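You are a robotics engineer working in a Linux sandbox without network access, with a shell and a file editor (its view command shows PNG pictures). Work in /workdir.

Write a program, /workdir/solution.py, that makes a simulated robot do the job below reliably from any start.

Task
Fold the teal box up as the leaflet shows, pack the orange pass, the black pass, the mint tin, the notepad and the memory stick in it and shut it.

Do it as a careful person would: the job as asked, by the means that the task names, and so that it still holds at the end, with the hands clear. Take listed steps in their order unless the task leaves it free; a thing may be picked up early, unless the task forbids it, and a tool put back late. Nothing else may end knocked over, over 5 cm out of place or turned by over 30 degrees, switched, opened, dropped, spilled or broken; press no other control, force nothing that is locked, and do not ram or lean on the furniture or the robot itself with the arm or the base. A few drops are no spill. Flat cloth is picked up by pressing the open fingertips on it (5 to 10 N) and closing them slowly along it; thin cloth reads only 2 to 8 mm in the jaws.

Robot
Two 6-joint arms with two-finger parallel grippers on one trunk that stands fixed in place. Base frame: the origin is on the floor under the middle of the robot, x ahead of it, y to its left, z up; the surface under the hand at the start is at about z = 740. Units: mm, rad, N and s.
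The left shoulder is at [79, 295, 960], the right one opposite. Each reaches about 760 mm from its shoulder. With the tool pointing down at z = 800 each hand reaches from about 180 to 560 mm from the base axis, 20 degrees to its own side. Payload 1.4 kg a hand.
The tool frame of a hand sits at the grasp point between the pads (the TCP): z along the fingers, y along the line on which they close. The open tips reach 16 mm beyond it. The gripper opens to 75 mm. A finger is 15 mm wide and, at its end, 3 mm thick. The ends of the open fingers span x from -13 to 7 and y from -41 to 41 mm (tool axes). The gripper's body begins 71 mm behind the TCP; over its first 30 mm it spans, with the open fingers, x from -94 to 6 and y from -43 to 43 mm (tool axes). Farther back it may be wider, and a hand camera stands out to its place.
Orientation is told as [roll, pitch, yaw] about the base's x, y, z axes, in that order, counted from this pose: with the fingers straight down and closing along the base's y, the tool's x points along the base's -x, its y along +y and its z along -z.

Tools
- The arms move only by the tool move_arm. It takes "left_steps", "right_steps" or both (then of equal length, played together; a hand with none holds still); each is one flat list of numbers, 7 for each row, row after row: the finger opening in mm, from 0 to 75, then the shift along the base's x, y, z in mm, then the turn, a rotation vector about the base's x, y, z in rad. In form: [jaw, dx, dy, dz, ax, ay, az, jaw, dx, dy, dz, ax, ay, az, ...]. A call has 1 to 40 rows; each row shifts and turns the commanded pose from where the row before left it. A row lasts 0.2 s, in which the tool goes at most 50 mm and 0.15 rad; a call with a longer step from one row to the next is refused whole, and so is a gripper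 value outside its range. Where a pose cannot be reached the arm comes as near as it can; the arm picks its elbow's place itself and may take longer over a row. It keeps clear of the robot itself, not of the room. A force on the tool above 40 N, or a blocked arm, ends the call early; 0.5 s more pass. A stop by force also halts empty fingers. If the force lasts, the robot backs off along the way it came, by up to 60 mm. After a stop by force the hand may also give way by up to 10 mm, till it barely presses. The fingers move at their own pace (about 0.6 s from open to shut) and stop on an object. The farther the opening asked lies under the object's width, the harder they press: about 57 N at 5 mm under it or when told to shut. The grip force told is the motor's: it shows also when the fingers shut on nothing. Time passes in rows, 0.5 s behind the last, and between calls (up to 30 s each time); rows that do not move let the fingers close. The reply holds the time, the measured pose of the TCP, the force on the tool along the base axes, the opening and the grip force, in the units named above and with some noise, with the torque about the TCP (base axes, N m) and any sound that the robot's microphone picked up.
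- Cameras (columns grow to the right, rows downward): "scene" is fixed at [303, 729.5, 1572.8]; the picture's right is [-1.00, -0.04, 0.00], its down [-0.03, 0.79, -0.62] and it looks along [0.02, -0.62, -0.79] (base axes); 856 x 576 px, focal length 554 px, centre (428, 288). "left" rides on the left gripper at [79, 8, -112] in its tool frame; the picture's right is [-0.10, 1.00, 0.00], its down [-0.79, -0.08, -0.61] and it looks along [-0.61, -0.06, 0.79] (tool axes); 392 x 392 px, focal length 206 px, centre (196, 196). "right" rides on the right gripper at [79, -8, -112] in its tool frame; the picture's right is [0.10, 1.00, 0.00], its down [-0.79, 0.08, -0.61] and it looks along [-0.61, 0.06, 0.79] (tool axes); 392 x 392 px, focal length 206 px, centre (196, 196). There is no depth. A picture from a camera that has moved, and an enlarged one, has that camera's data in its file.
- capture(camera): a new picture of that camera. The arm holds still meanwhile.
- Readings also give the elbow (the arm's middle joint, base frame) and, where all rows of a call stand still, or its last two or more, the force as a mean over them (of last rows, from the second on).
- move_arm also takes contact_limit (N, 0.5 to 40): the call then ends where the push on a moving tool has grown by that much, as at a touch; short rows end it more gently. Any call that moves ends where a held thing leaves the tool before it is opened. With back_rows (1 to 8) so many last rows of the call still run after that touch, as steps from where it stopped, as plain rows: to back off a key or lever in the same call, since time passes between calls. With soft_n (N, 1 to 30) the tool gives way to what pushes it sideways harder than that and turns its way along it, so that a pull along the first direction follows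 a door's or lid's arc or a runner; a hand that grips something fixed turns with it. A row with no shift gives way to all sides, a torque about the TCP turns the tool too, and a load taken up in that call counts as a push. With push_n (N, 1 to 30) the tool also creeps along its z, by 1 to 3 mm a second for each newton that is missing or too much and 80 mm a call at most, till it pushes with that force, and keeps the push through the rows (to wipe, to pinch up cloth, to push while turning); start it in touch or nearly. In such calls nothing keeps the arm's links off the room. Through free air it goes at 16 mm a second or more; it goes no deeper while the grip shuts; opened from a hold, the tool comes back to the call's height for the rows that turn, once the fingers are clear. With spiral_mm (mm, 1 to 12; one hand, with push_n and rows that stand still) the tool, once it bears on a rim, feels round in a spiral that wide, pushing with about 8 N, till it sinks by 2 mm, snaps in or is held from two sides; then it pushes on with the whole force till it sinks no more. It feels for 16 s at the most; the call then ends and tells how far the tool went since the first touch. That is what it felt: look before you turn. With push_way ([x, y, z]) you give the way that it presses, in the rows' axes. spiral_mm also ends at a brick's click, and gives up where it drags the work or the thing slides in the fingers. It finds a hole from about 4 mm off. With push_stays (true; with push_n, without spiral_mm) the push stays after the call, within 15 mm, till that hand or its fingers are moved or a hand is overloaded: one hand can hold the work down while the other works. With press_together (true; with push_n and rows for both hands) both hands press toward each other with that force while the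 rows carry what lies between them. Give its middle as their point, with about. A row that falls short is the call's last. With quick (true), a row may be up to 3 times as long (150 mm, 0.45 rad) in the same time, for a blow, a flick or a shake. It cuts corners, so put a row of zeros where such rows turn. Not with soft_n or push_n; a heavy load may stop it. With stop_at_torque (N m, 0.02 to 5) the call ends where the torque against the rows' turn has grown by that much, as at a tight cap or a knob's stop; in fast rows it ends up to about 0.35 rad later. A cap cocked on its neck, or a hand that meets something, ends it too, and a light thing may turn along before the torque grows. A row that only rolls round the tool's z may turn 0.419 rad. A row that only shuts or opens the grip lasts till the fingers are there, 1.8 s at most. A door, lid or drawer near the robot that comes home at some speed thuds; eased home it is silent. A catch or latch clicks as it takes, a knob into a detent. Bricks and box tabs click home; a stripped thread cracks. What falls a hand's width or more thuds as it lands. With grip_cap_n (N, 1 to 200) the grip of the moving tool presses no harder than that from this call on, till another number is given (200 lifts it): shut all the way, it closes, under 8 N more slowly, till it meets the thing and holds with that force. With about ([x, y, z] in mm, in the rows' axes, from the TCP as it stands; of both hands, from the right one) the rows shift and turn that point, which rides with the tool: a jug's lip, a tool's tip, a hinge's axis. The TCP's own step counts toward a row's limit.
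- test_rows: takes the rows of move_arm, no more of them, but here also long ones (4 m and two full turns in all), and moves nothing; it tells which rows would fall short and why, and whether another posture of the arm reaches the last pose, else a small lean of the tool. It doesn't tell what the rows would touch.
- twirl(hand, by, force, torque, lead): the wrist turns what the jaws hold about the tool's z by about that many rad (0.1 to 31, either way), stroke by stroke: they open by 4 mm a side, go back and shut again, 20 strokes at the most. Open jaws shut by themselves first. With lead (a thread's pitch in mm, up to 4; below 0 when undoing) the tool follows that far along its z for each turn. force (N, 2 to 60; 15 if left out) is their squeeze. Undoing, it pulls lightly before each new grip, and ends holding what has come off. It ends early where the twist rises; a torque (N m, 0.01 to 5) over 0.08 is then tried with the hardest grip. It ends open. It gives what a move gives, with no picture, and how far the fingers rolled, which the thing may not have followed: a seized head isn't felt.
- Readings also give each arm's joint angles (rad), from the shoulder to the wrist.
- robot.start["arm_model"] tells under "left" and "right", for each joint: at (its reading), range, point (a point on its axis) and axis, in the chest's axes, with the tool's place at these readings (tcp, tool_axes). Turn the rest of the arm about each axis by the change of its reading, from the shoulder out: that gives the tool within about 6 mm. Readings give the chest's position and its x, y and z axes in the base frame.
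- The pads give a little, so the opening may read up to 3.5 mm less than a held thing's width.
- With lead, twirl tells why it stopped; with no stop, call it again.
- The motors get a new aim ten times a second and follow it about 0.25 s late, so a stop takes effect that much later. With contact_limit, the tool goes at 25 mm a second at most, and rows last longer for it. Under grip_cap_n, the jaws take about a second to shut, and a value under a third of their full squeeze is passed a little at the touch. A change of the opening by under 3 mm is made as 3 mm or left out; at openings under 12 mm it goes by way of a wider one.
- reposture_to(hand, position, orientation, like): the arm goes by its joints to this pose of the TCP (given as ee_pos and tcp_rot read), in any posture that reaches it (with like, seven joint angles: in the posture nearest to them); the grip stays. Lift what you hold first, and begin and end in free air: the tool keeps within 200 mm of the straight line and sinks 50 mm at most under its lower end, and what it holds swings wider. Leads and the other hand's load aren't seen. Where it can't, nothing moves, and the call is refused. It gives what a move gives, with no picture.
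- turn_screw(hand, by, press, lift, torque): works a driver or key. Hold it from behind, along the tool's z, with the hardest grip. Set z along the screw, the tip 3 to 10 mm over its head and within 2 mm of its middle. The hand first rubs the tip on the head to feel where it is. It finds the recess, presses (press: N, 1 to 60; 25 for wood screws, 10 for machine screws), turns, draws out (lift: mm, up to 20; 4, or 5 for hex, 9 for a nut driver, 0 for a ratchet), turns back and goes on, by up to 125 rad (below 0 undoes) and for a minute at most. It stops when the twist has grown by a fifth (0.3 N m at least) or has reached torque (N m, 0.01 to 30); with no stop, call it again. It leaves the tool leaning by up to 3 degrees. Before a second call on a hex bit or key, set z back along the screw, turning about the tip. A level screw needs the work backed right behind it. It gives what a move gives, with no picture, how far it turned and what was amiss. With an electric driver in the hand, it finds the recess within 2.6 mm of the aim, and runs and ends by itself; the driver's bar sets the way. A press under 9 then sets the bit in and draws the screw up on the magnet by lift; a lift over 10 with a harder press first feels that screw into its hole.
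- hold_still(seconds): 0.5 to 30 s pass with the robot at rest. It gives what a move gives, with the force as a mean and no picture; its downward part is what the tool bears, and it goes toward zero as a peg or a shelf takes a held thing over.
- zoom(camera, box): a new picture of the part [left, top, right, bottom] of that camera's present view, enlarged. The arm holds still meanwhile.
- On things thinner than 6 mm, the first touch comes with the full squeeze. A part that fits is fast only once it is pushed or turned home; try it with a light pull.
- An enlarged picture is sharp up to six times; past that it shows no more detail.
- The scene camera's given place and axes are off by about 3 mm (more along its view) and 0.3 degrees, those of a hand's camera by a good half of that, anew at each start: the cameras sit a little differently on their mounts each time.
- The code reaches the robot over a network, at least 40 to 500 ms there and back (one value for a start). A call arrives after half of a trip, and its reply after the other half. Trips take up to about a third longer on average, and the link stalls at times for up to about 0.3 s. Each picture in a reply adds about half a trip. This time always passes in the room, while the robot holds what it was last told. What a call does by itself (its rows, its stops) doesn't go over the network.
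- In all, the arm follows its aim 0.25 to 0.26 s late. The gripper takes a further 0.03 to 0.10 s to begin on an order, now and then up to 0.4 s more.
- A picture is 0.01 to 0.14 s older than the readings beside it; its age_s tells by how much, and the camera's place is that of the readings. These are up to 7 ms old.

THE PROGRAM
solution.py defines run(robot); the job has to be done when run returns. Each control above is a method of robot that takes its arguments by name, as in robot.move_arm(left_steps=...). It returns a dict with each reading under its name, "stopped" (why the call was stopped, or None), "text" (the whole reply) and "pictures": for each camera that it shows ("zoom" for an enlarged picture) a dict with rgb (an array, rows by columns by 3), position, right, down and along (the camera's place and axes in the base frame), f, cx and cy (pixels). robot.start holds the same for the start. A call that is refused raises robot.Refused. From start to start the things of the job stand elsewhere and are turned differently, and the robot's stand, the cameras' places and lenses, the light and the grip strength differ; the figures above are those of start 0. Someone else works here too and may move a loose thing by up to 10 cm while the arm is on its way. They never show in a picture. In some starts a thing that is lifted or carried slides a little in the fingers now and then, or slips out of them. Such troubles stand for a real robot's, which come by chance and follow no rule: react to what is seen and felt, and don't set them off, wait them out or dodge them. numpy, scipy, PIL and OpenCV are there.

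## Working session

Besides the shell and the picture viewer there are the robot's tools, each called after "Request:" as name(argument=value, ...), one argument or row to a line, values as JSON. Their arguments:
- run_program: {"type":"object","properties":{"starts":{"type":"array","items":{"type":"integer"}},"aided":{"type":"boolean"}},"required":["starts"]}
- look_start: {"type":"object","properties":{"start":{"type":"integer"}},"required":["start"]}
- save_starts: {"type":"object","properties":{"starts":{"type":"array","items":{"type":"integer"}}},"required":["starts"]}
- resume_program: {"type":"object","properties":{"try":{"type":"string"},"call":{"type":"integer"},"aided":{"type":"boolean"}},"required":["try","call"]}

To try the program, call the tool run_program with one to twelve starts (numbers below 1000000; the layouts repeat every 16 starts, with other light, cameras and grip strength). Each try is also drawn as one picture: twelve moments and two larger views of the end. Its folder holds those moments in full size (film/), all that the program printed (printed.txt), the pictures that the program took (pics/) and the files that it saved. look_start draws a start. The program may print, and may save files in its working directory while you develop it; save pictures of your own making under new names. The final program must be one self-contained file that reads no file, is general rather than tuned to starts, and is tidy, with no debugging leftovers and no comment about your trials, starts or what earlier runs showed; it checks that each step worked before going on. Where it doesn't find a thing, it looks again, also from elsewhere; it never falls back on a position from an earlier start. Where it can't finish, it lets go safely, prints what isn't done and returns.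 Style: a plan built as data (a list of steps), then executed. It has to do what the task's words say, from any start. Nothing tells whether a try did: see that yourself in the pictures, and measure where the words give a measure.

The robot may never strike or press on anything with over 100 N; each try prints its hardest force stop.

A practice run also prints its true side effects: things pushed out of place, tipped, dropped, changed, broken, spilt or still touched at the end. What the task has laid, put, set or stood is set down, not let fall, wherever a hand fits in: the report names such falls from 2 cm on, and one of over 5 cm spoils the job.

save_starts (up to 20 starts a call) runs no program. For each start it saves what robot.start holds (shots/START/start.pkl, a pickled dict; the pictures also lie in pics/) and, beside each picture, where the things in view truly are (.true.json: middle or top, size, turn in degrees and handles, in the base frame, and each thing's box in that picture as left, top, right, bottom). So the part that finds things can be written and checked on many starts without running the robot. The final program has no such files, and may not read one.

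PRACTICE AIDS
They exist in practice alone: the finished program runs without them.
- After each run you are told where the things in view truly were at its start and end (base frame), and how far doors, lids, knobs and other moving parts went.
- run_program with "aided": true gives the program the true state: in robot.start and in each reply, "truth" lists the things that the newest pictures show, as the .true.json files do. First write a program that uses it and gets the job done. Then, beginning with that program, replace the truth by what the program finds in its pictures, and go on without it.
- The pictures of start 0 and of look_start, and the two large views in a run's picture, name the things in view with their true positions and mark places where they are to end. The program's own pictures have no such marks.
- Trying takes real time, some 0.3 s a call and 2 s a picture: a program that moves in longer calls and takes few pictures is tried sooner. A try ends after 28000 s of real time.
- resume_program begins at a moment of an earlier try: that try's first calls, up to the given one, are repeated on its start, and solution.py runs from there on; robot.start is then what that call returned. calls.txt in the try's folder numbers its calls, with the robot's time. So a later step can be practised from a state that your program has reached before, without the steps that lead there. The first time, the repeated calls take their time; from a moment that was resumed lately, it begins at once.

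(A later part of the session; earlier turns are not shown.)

```bash
cd /workdir && wc -l dev/*.py && cat dev/exp.py
```

```text
  282 dev/arms.py
   71 dev/box.py
   49 dev/cal.py
   14 dev/calls.py
   20 dev/exp.py
   19 dev/exp_main.py
  196 dev/folds.py
  197 dev/geo.py
   80 dev/harness.py
    9 dev/load.py
   16 dev/mot0.py
  161 dev/moves.py
   13 dev/pics.py
    8 dev/plan_test.py
   93 dev/room.py
   24 dev/t.py
   29 dev/t2.py
   11 dev/t3.py
   17 dev/tools.py
 1309 total

def attempt(hands,f,*a):
    for k in range(2):
        try:
            f(hands,*a); break
        except Trouble as e:
            say('TROUBLE',e)
            hands.retreat()
            from_truth(hands)
    else: raise Trouble('gave up')
    from_truth(hands); checkpoint(f'{SPY.n}',(hands,SPY.scene))

def load(robot,ck):
    hands,v=begin(robot,ck); SPY.scene=v; hands.body.robot=SPY
    return hands

def main(robot):
    hands=load(robot,'035_start0/ck_132.pkl')
    for name in ('left front ear','right front ear','left back ear','right back ear'):
        attempt(hands,sweep,name,140)
```

```bash
cd /workdir && cat dev/geo.py dev/box.py
```

```text
import copy
import itertools
import re
from typing import NamedTuple

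import numpy as np
import cv2
from scipy.optimize import least_squares
from scipy.spatial.transform import Rotation

HANDS = ("left", "right")
TABLE = 740.0
CARD = 3.0
DOWN = np.diag([-1.0, 1.0, -1.0])
TIP = np.array([0, 0, 16.0])
UP = np.array([0, 0, 1.0])
FREE = np.zeros(3)


# ---------------------------------------------------------------- geometry

def vec(*a):
    return np.array(a, float)


def unit(a):
    return np.asarray(a, float) / max(np.linalg.norm(a), 1e-9)


def rot(v):
    return cv2.Rodrigues(np.asarray(v, float).reshape(3, 1))[0]


def rotvec(r):
    return Rotation.from_matrix(r).as_rotvec()


def pose(p=(0, 0, 0), r=None):
    t = np.eye(4)
    t[:3, 3] = p
    if r is not None:
        t[:3, :3] = r
    return t


def inv(t):
    return pose(-t[:3, :3].T @ t[:3, 3], t[:3, :3].T)


def put(t, p):
    return np.asarray(p, float) @ t[:3, :3].T + t[:3, 3]


def turn(point, axis, angle):
    r = rot(np.asarray(axis, float) * angle)
    return pose(point - r @ np.asarray(point, float), r)


def flat_pose(x, y, yaw):
    return pose((x, y, TABLE), rot((0, 0, yaw)))


def yaw_of(t):
    return np.arctan2(t[1, 0], t[0, 0])


def wrap(a):
    return (a + np.pi) % (2 * np.pi) - np.pi


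def gap(a, b):
    """The shift and the turn that lead from pose a to pose b."""
    return np.r_[b[:3, 3] - a[:3, 3], rotvec(b[:3, :3] @ a[:3, :3].T)]


def moved(t, d):
    return pose(t[:3, 3] + d[:3], rot(d[3:]) @ t[:3, :3])


def reading(reply, hand):
    r = Rotation.from_euler("xyz", reply[hand + "_tcp_rot"]).as_matrix()
    return pose(reply[hand + "_ee_pos"], r @ DOWN)


class Chain:
    """The six joints of one arm."""

    USED = [0, 1, 3, 4, 5, 6]

    def __init__(self, model):
        self.at = np.array(model["at"])[self.USED]
        self.range = np.array(model["range"])[self.USED]
        self.points = np.array(model["point"])[self.USED] + (0, 0, 960)
        self.axes = np.array([unit(model["axis"][j]) for j in self.USED])
        u, _, vt = np.linalg.svd(np.array(model["tool_axes"]).T)
        self.tool = pose(np.array(model["tcp"]) + (0, 0, 960), u @ vt)

    def forward(self, q):
        """The tool's pose, and each joint's point and axis."""
        t, points, axes = np.eye(4), [], []
        for p, a, d in zip(self.points, self.axes, q - self.at):
            points.append(put(t, p))
            axes.append(t[:3, :3] @ a)
            t = t @ turn(p, a, d)
        return t @ self.tool, np.array(points), np.array(axes)

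    def solve(self, goal, q):
        """The joint angles for a pose, found from q on, and the miss in mm."""
        q = np.array(q, float)
        for _ in range(40):
            t, points, axes = self.forward(q)
            miss = gap(t, goal) * (1, 1, 1, 200, 200, 200)
            if np.linalg.norm(miss) < 0.05:
                break
            jac = np.c_[np.cross(axes, t[:3, 3] - points), 200 * axes].T
            step = np.linalg.solve(jac.T @ jac + 25 * np.eye(6), jac.T @ miss)
            q = np.clip(q + step / max(1, np.abs(step).max() / 0.4), *self.range.T)
        return q, np.linalg.norm(miss)


# ---------------------------------------------------------------- pictures

class View:
    """A picture with the pose and the lens of its camera."""

    def __init__(self, picture):
        self.rgb = np.asarray(picture["rgb"])[..., :3].astype(np.float32)
        u, _, vt = np.linalg.svd(np.c_[picture["right"], picture["down"], picture["along"]])
        self.pose = pose(picture["position"], u @ vt)
        self.f = picture["f"]
        self.centre = vec(picture["cx"], picture["cy"]) - 0.5
        r, g, b = np.moveaxis(self.rgb, 2, 0)
        self.tint = (g + b) / 2 - r
        r, g, b = np.moveaxis(cv2.GaussianBlur(self.rgb, (0, 0), 0.8), 2, 0)
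        self.teal = (np.minimum(g, b) - r > 0.2 * g + 3) & (b > 0.72 * g) & (b < 1.45 * g)

    def project(self, points, camera=None):
        p = put(inv(self.pose if camera is None else camera), points)
        return self.centre + self.f * p[..., :2] / np.maximum(p[..., 2:], 1.0)

    def inside(self, px, margin=1):
        h, w = self.tint.shape
        return (px > margin).all(-1) & (px[..., 0] < w - 1 - margin) & (px[..., 1] < h - 1 - margin)


def sample(image, px):
    px = np.clip(px, -10, 3000).astype(np.float32)
    shape = px.shape[:-1]
    px = px.reshape(-1, shape[-1] if len(shape) > 1 else 1, 2)
    out = cv2.remap(image.astype(np.float32), px[..., 0], px[..., 1], cv2.INTER_LINEAR)
    return out.reshape(shape + image.shape[2:])


HALF_OUTLINE = [(0, -202), (41.5, -202), (42.5, -205.2), (74.5, -205.2), (75.5, -202), (100.3, -202), (103.5, -145),
                (109.5, -145), (109.5, -147.7), (147.3, -147.7), (157.1, -127.5), (157.1, -88.6), (159.1, -88.6),
                (159.1, 88.6), (157.1, 88.6), (157.1, 127.5), (147.3, 147.7), (109.5, 147.7), (102.3, 151), (112, 153.5),
                (121.5, 159.5), (129, 168.5), (138, 184), (146.2, 199), (146.2, 292.7), (102.3, 309.7),
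                (102.3, 317.7), (97.3, 317.7), (85.2, 361.5), (0, 361.5)]
OUTLINE = np.array(HALF_OUTLINE[1:-1] + [(-u, v) for u, v in HALF_OUTLINE[-2:0:-1]])


def outline_marks(spacing=5.0):
    """Points on the flat blank's longer straight edges, with their outward normals."""
    points, normals = [], []
    for a, b in zip(OUTLINE, np.roll(OUTLINE, -1, 0)):
        length = np.linalg.norm(b - a)
        if length > 20:
            t = (b - a) / length
            for s in np.arange(4, length - 3, spacing):
                points.append([*(a + s * t), CARD])
                normals.append([t[1], -t[0], 0])
    return np.array(points), np.array(normals)


def teal_edges(view, camera, points, normals, reach):
    """Where the teal ends along each normal: indices, pixels and the normals in the picture."""
    px = view.project(points, camera)
    along = view.project(points + np.cross(normals, (0, 0, 1)), camera) - px
    n = along[:, ::-1] * (1, -1) / np.maximum(np.linalg.norm(along, axis=1, keepdims=True), 1e-9)
    n *= np.sign(((view.project(points + normals, camera) - px) * n).sum(1))[:, None]
    steps = np.arange(-reach - 4, reach + 4.01, 0.5)
    lines = px[:, None] + steps[None, :, None] * n[:, None]
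    tint, teal = sample(view.tint, lines), sample(view.teal, lines) > 0.5
    light = sample(view.rgb[..., 0], lines)
    seen = view.inside(lines)
    found, where = [], []
    for i in range(len(px)):
        ends = [k for k in np.flatnonzero(teal[i, :-1] & ~teal[i, 1:]) if 8 <= k < len(steps) - 9
                and teal[i, k - 8:k].all() and not teal[i, k + 1:k + 9].any() and seen[i, k - 8:k + 9].all()
                and light[i, k + 6:k + 9].mean() > 1.6 * light[i, k - 8:k - 4].mean() + 8]
        if ends:
            k = min(ends, key=lambda k: abs(steps[k]))
            high, low = tint[i, k - 8:k - 5].mean(), tint[i, k + 6:k + 9].mean()
            share = np.clip((tint[i, k - 5:k + 6] - low) / max(high - low, 1), 0, 1)
            found.append(i)
            where.append(px[i] + n[i] * (steps[k - 5] - 0.25 + 0.5 * share.sum()))
    return np.array(found, int), np.array(where).reshape(-1, 2), n[found]

# ---------------------------------------------------------------- the box

def _mirrored(half):
    return half + [(x, -y) for x, y in half[::-1]]


_SIDE = _mirrored([(0, 88.3), (52.5, 88.3)])
_EAR = [(0, 23.8), (59.4, 23.8), (59.4, -14), (39.2, -23.8), (0, -23.8)]
_WING = [(0, 80), (10, 77.7), (19.5, 71.7), (27, 62.7), (36, 47.2), (44.2, 32.2), (44.2, -61.5), (0, -78.5)]
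_flip = lambda outline: [(x, -y) for x, y in outline[::-1]]
# Each panel: its parent, the middle of its crease and its heading in the parent's axes, and its outline in its own
# axes (x away from the crease, z toward the inside of the box).
PANELS = {
    "floor": (None, (0, 0), 0, _mirrored([(-106.6, 91.6), (106.6, 91.6)])),
    "left side": ("floor", (-106.6, 0), 180, _SIDE),
    "right side": ("floor", (106.6, 0), 0, _SIDE),
    "left front ear": ("left side", (26.7, 88.3), 90, _EAR),
    "right front ear": ("right side", (26.7, -88.3), -90, _flip(_EAR)),
    "left back ear": ("left side", (26.7, -88.3), -90, _flip(_EAR)),
    "right back ear": ("right side", (26.7, 88.3), 90, _EAR),
    "front wall": ("floor", (0, -91.6), -90, _mirrored([(0, 104), (53.4, 104)])),
    "wall top": ("front wall", (53.4, 0), 0, _mirrored([(0, 103.5), (6.7, 103.5)])),
    "inner wall": ("wall top", (6.7, 0), 0, _mirrored([(0, 103.5), (50.3, 100.3)])),
    "back wall": ("floor", (0, 91.7), 90, _mirrored([(0, 104), (52.8, 104)])),
    "lid": ("back wall", (52.8, 0), 0, _mirrored([(0, 102), (173.2, 102)])),
    "left lid wing": ("lid", (86.7, 102), 90, _WING),
    "right lid wing": ("lid", (86.7, -102), -90, _flip(_WING)),
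    "lid flap": ("lid", (173.2, 0), 0, _mirrored([(0, 97.3), (43.8, 85.2)])),
}
NAMES = list(PANELS)
BOUNDS = np.array([[[*np.min(p[3], 0), -CARD / 2], [*np.max(p[3], 0), CARD / 2]] for p in PANELS.values()])
LENGTH = dict(zip(NAMES, BOUNDS[:, 1, 0]))


class Box:
    """Where the box stands, and how far each crease is folded (degrees)."""

    def __init__(self, frame, angles=None):
        self.frame = frame
        self.angles = dict.fromkeys(NAMES, 0.0) | (angles or {})
        self.creases, self.poses = {}, {}
        for name, (parent, (x, y), heading, _) in PANELS.items():
            base = self.poses[parent] if parent else frame @ pose((0, 0, CARD / 2))
            self.creases[name] = base @ pose((x, y, 0), rot((0, 0, np.radians(heading))))
            self.poses[name] = self.creases[name] @ pose(r=rot((0, -np.radians(self.angles[name]), 0)))

    def folded(self, angles):
        return Box(self.frame, self.angles | angles)

    def distances(self, points):
        """From each point to each panel."""
        poses = np.array(list(self.poses.values()))
        local = np.einsum("...pj,pjk->...pk", points[..., None, :] - poses[:, :3, 3], poses[:, :3, :3])
        return np.linalg.norm(local - np.clip(local, BOUNDS[:, 0], BOUNDS[:, 1]), axis=-1)


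def rest_after(peak):
    """The angle to which a crease springs back."""
    return np.interp(peak, (14, 130, 170), (0, 69.5, 89))


def moment(box, name, angle):
    """What it takes (N mm) to hold a crease at an angle."""
    low, high = BOUNDS[NAMES.index(name), :, 1]
    return 0.023 * (high - low) * (angle - max(box.angles[name], rest_after(angle)))


def sprung(box, loaded):
    """The box after a load is gone."""
    return box.folded({name: max(box.angles[name], rest_after(angle)) for name, angle in loaded.angles.items()})
```

```bash
cd /workdir && cat dev/arms.py dev/cal.py
```

```text
# ---------------------------------------------------------------- arms

class Arm:
    """One arm: what it was told, what it reads, and how it truly stands for a reading."""

    MASSES = (1.2, 0.9, 0.45, 0.4, 0.6)
    STIFFNESS = vec(80, 80, 80, 15, 15, 15)
    FRICTION = np.radians([0.17, 0.42, 0.42, 0.27, 0.25, 0.28])
    push = np.zeros(3)
    aim = None
    SAG = np.radians([0, 0.07, 0.04, 0.43, 0.7, 0.05])
    PLAY_LOADED = np.radians([0, 0, 0, 0.12, 0.06, 0.06])
    PLAY_MOVED = np.radians([-0.12, -0.02, -0.02, -0.01, -0.05, -0.04])
    # joint zeros, shift and lean of the shoulder, shift and turn of the camera, more sag in joints 2 to 4
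    USUAL = np.r_[np.zeros(10), -0.017, np.zeros(10)]
    SPREAD = np.r_[0.012, 0.015, 0.015, 0.05, 0.035, 0.04, 12, 3, 2.5, 0.003, 0.006, 0.002,
                   1.2, 1.5, 2.0, 0.002, 0.002, 0.002, 0.0004, 0.001, 0.002]

    def __init__(self, hand, start):
        self.hand = hand
        self.side = 1 if hand == "left" else -1
        self.chain = Chain(start["arm_model"][hand])
        self.errors = self.USUAL.copy()
        self.q = self.chain.at
        self.way = np.zeros(6)
        self.note(start)
        self.told, self.jaw = self.read, 75.0
        self.goal = self.now()
        self.trim = np.zeros(6)

    def note(self, reply):
        q = np.array(reply[self.hand + "_joint angles"])[Chain.USED]
        self.way = np.where(np.abs(q - self.q) > 0.006, np.sign(q - self.q), self.way)
        self.q, self.read = q, reading(reply, self.hand)
        self.force = np.array(reply[self.hand + "_contact_force"])
        self.width = reply[self.hand + "_grip_width"]

    def load(self, q):
        """The torque of the arm's own weight on each joint."""
        t, p, axes = self.chain.forward(q)
        centres = np.array([*(p[1:4] + p[2:5]) / 2, p[5], put(t, (-40, 0, -90))])
        weights = np.outer(self.MASSES, (0, 0, -0.0098))
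        return np.r_[0, [axes[j] @ np.cross(centres[j - 1:] - p[j], weights[j - 1:]).sum(0) for j in range(1, 6)]]

    def effort(self, q, push):
        """The torque that each joint needs for a push of the fingertips."""
        t, p, axes = self.chain.forward(q)
        return np.cross(axes, put(t, (0, 0, 16)) - p) @ push / 1000

    def bent(self, q, load, way, errors):
        """The tool's true pose at these joint readings."""
        q = q + errors[:6] + (self.SAG + np.r_[0, errors[18:21], 0, 0]) * load
        q = q + self.PLAY_LOADED * np.tanh(load / 0.05) + self.PLAY_MOVED * way
        foot = self.chain.points[0]
        return pose(foot + errors[6:9], rot(errors[9:12])) @ pose(-foot) @ self.chain.forward(q)[0]

    def stance(self):
        """All that is needed to tell the present true pose under any errors."""
        return self.q, self.load(self.q) - self.effort(self.q, self.push), self.way, inv(self.chain.forward(self.q)[0]) @ self.read

    def now(self):
        q, load, way, rest = self.stance()
        return self.bent(q, load, way, self.errors) @ rest

    def camera(self, stance, mount, errors):
        q, load, way, rest = stance
        return self.bent(q, load, way, errors) @ rest @ pose(errors[12:15], rot(errors[15:18])) @ mount

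    def order(self, goal, push, aim):
        """The pose to command for a true pose and a push. An aim is the joint angles meant and the way they last went."""
        q, way = aim
        told = self.chain.forward(q)[0]
        for _ in range(3):
            told = moved(told, gap(self.bent(q, self.load(q) - self.effort(q, push), way, self.errors), goal))
            q, miss = self.chain.solve(told, q)
            if miss > 10:
                break
        way = np.clip(way + (q - aim[0]) / 0.002, -1, 1)
        if miss < 1:
            told = self.chain.forward(q + self.effort(q, push) / self.STIFFNESS + self.FRICTION * way)[0]
        return told, (q, way)

    def state(self):
        return self.told, self.goal, self.push, self.jaw

    def plan(self, points):
        """The states after each row of a move through these points."""
        states = [self.state()]
        self.aim = self.aim or (self.q, self.way)
        for point in points:
            _, last, before, jaw = states[-1]
            jaw = jaw if point.jaw is None else float(np.clip(point.jaw, 0, 75))
            steps = between(last, point.pose, point.pace, 0.14, np.linalg.norm(point.push - before) / min(point.pace / 2, 4))
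            for k, goal in enumerate(steps):
                push = before + (point.push - before) * (k + 1) / len(steps)
                order, self.aim = self.order(moved(goal, self.trim), push, self.aim)
                states += [(step, goal, push, jaw) for step in between(states[-1][0], order, 48, 0.148)]
        return states[1:]

    def reach(self, goal):
        """How far inside its joint ranges the arm is at a true pose; below 0 where it can't get there."""
        q = vec(self.side * -np.arctan2(goal[1, 3] - 300 * self.side, goal[0, 3] - 60), 0.4, 1.8, 0.6, 1.57, 0)
        q, miss = self.chain.solve(goal, q)
        low, high = self.chain.range.T
        return min((q - low).min(), (high - q).min(), q[2] - 0.6) if miss < 1 else -miss / 100


def between(a, b, mm, rad, least=1):
    """Evenly spaced poses after a, up to b."""
    d = gap(a, b)
    n = int(max(1, np.ceil(least), np.ceil(np.linalg.norm(d[:3]) / mm), np.ceil(np.linalg.norm(d[3:]) / rad)))
    return [moved(a, d * (k + 1) / n) for k in range(n)]


class Point(NamedTuple):
    """A pose of a hand, its push there, its pace toward it (mm a row), the box then, the way that matters, and the jaws."""
    pose: np.ndarray
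    push: np.ndarray = FREE
    pace: float = 15.0
    box: object = None
    way: np.ndarray = None
    jaw: float = None

    def shifted(self, shift, pace=None):
        return self._replace(pose=pose(shift) @ self.pose, pace=pace or self.pace)

    def clear(self, shift, pace=15.0):
        return self._replace(pose=pose(shift) @ self.pose, push=FREE, pace=pace)

    def hover(self, height=72.0):
        return self.clear(UP * max(TABLE + height - put(self.pose, TIP)[2], 10), 25.0)


class Body:
    """Moves both arms through true poses and takes pictures."""

    def __init__(self, robot):
        self.robot = robot
        self.arm = {hand: Arm(hand, robot.start) for hand in HANDS}
        self.reply = robot.start
        self.heard = ""
        self.scene = np.eye(4)

    def move(self, paths, **options):
        """Takes each hand through its list of points. Returns why it was stopped, or None."""
        plans = {hand: self.arm[hand].plan(path) for hand, path in paths.items()}
        count = max(map(len, plans.values()))
        for first in range(0, count, 40):
            chunks = {hand: [self.arm[hand].state()] + (plan + plan[-1:] * count)[first:min(first + 40, count)]
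                      for hand, plan in plans.items()}
            self.take(self.robot.move_arm(**options, **{
                hand + "_steps": [round(float(x), 5) for a, b in zip(chunk, chunk[1:]) for x in (b[3], *gap(a[0], b[0]))]
                for hand, chunk in chunks.items()}))
            for hand, chunk in chunks.items():
                arm = self.arm[hand]
                short = re.search(hand + r" hand out of reach.*?row (\d+)", self.reply["text"])
                arm.told, arm.goal, arm.push, arm.jaw = chunk[int(short[1]) - 1 if short else -1]
                if self.reply["stopped"]:
                    line = [(p, b[3]) for a, b in zip(chunk, chunk[1:]) for p in between(a[0], b[0], 0.5, 0.004)]
                    arm.told, arm.jaw = min(line, key=lambda p: np.linalg.norm(gap(p[0], arm.read) * (1, 1, 1, 100, 100, 100)))
                    arm.trim, arm.push, arm.aim = np.zeros(6), FREE, None
                    arm.goal = moved(arm.now(), gap(arm.read, arm.told))
            if self.reply["stopped"] or "out of reach" in self.reply["text"]:
                say("STOP", self.reply["stopped"], [l[:5]+l[l.find("can:")+4:] for l in self.reply["text"].split("\n") if "out of reach" in l])
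                return self.reply["stopped"] or "out of reach"
        return None

    def take(self, reply):
        self.reply = reply
        self.heard += " ".join(line for line in reply["text"].split("\n") if "sound" in line or "heard" in line)
        for arm in self.arm.values():
            arm.note(reply)

    def go(self, hand, *path, **options):
        return self.move({hand: [p if isinstance(p, Point) else Point(p, pace=45) for p in path]}, **options)

    def anchor(self, hand):
        """Makes sure of the commanded pose, by giving it outright."""
        arm = self.arm[hand]
        told = arm.read
        self.take(self.robot.reposture_to(hand=hand, position=told[:3, 3].tolist(), like=self.reply[hand + "_joint angles"],
                                          orientation=Rotation.from_matrix(told[:3, :3] @ DOWN).as_euler("xyz").tolist()))
        say('anchor', hand, gap(arm.read, told)[:3], self.reply['text'][:0])
        arm.told, arm.goal, arm.trim, arm.push, arm.aim = told, arm.now(), np.zeros(6), FREE, None

    def look(self, camera, box=None):
        """A picture with its camera's true pose."""
        reply = self.robot.capture(camera=camera) if box is None else self.robot.zoom(camera=camera, box=box)
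        view = View(reply["pictures"][camera if box is None else "zoom"])
        if camera == "scene":
            view.pose = view.pose @ self.scene
        else:
            arm = self.arm[camera]
            view.stance, view.mount = arm.stance(), inv(arm.read) @ view.pose
            view.pose = arm.camera(view.stance, view.mount, arm.errors)
        return view


def tool(yaw, lean=0.0, toward=0.0):
    """The tool turned by yaw from straight down, its fingers then swung by lean toward a compass direction (degrees)."""
    yaw, lean, toward = np.radians([yaw, lean, toward])
    return rot(lean * vec(np.sin(toward), -np.cos(toward), 0)) @ rot((0, 0, yaw)) @ DOWN


def at(point, r, tip=(0, 0, 16)):
    """The tool's pose that puts a point of the tool at a point of the room."""
    return pose(np.asarray(point, float) - r @ np.asarray(tip, float), r)


def raised(t, dz):
    return pose((0, 0, dz)) @ t


# ---------------------------------------------------------------- finding the blank, and the robot's own errors

def find_blank(view):
    """The flat blank's pose from a picture of the whole table, and the share of it that was seen."""
    cell = 5.0
    x, y = np.meshgrid(np.arange(-150, 1150, cell), np.arange(-900, 900, cell))
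    px = view.project(np.dstack([x, y, np.full_like(x, TABLE + CARD)]))
    teal = sample(view.teal, px) * view.inside(px)
    best = (-np.inf, None)
    for yaw in np.radians(np.arange(0, 360, 3)):
        shape = np.zeros((171, 171), np.uint8)
        corners = OUTLINE @ rot((0, 0, yaw))[:2, :2].T / cell + 85
        cv2.fillPoly(shape, [np.round(corners * 16).astype(np.int32)], 1, shift=4)
        pattern = 2.5 * shape - 1.5 * cv2.dilate(shape, np.ones((9, 9), np.uint8))
        _, score, _, (i, j) = cv2.minMaxLoc(cv2.matchTemplate(teal.astype(np.float32), pattern.astype(np.float32), cv2.TM_CCORR))
        best = max(best, (score / shape.sum(), (x[0, i + 85], y[j + 85, 0], yaw)), key=lambda b: b[0])
    place = np.array(best[1])
    marks, normals = outline_marks()
    for reach in (8, 4, 3):
        frame = flat_pose(*place)
        i, px, n = teal_edges(view, view.pose, put(frame, marks), normals @ frame[:3, :3].T, reach)
        if len(i) > 20:
            place = least_squares(lambda p: ((view.project(put(flat_pose(*p), marks[i])) - px) * n).sum(1),
                                  place, loss="cauchy", x_scale=(1, 1, 0.005)).x
    return flat_pose(*place), best[0]


def match_outline(view, frame):
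    """The blank's edges in a picture whose camera may be some degrees off: marks, pixels and normals."""
    marks, normals = outline_marks()
    points, ways = put(frame, marks), normals @ frame[:3, :3].T
    inner, outer = view.project(points - 7 * ways), view.project(points + 7 * ways)
    shifts = np.stack(np.meshgrid(*[np.arange(-36, 37, 3)] * 2), -1).reshape(-1, 1, 2)
    best = (-1, None)
    for roll in np.radians(np.arange(-6, 7, 2)):
        r = rot((0, 0, roll))[:2, :2]
        a, b = [(p - view.centre) @ r.T + view.centre + shifts for p in (inner, outer)]
        hits = (sample(view.teal, a) * (1 - sample(view.teal, b)) * view.inside(a) * view.inside(b)).sum(1)
        k = hits.argmax()
        best = max(best, (hits[k], vec(shifts[k, 0, 1] / view.f, -shifts[k, 0, 0] / view.f, -roll)), key=lambda b: b[0])
    spread = vec(10, 10, 10, 0.06, 0.06, 0.06)
    x = np.r_[0, 0, 0, best[1]]
    camera = lambda x: view.pose @ pose(x[:3], rot(x[3:]))
    for reach, noise in ((12, 3), (8, 1.5), (4, 0.6), (3, 0.4)):
        i, px, n = teal_edges(view, camera(x), points, ways, reach)
        if len(i) < 40:
            return None
        off = lambda x: ((view.project(points[i], camera(x)) - px) * n).sum(1)
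        x = least_squares(lambda x: np.r_[off(x) / noise, x / spread], x, loss="cauchy", x_scale=spread).x
    good = np.abs(off(x)) < 1.2
    return (marks[i][good], px[good], n[good]) if good.mean() > 0.8 else None


def fit_arm(arm, shots, frame):
    """Sets the arm's errors to those that best explain its camera's pictures. Returns each picture's misfit (px)."""
    def offsets(x):
        errors = Arm.USUAL + x[:-1] * Arm.SPREAD
        return [((view.project(put(frame, marks[::2]), arm.camera(view.stance, view.mount, errors)) - px[::2]) * n[::2]).sum(1)
                + 0.4 * x[-1] - 0.4 for view, (marks, px, n) in shots]

    def misfit(x):
        return np.r_[np.concatenate([off / np.sqrt(1.5 ** 2 + np.mean(off ** 2)) for off in offsets(x)]), x]

    x = least_squares(lambda x: np.r_[np.concatenate(offsets(x)) / 10, x], np.zeros(len(Arm.USUAL) + 1), max_nfev=6).x
    x = least_squares(misfit, x, max_nfev=20).x
    arm.errors = Arm.USUAL + x[:-1] * Arm.SPREAD
    arm.goal = moved(arm.now(), gap(arm.read, arm.told))
    return np.array([np.sqrt(np.mean(off ** 2)) for off in offsets(x)])

PARK = {"left": pose((260, 470, 990), tool(0)), "right": pose((260, -470, 990), tool(0))}

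def survey_poses(arm, frame, count=9):
    """Varied poses from which the hand's camera sees much of the blank's outline."""
    marks = put(frame, outline_marks(20)[0])
    mount = vec(79, 8 * arm.side, -112)
    rng = np.random.default_rng(1)
    options = []
    while len(options) < 60:
        r = tool(-arm.side * 45 + rng.uniform(-75, 75), rng.uniform(0, 30), rng.uniform(0, 360))
        target = put(frame, (rng.uniform(-100, 100), rng.uniform(-150, 250), 0))
        eye = target - r @ vec(-0.3, 0, 0.95) * rng.uniform(210, 330)
        goal = pose(eye - r @ mount, r)
        d = (marks - eye) @ r
        seen = (np.abs(d[:, 1]) < 0.8 * d[:, 2]) & (d[:, 0] < 0.08 * d[:, 2]) & (d[:, 0] > -0.65 * d[:, 2])
        if (goal[2, 3] > 830 and 220 < goal[0, 3] < frame[0, 3] + 50 and arm.side * goal[1, 3] > -170
                and seen.sum() > 22 and arm.reach(goal) > 0.3):
            options.append(goal)
    apart = lambda a, b: np.linalg.norm(gap(a, b) * (1, 1, 1, 250, 250, 250))
    chosen = [max(options, key=lambda p: p[2, 3] + 300 * -p[2, 2])]
    while len(chosen) < count:
        chosen.append(max(options, key=lambda p: min(apart(p, c) for c in chosen)))
    tour = [chosen.pop(0)]
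    while chosen:
        tour.append(chosen.pop(int(np.argmin([apart(tour[-1], p) for p in chosen]))))
    return tour

def calibrate(body, frame):
    for hand, arm in body.arm.items():
        shots = []
        for goal in survey_poses(arm, frame):
            body.go(hand, goal)
            view = body.look(hand)
            edges = match_outline(view, frame)
            if edges:
                shots.append((view, edges))
                if len(shots) in (1, 3):
                    fit_arm(arm, shots, frame)
        misfit = fit_arm(arm, shots, frame)
        while misfit.max() > 0.9 and len(shots) > 4:
            say('drop', misfit)
            shots.pop(misfit.argmax())
            misfit = fit_arm(arm, shots, frame)
        say(hand, misfit, (arm.errors - Arm.USUAL) / Arm.SPREAD)
        body.go(hand, PARK[hand])

def bearing(arm, p):
    return np.degrees(np.arctan2(p[1] - 300 * arm.side, p[0] - 60))
```

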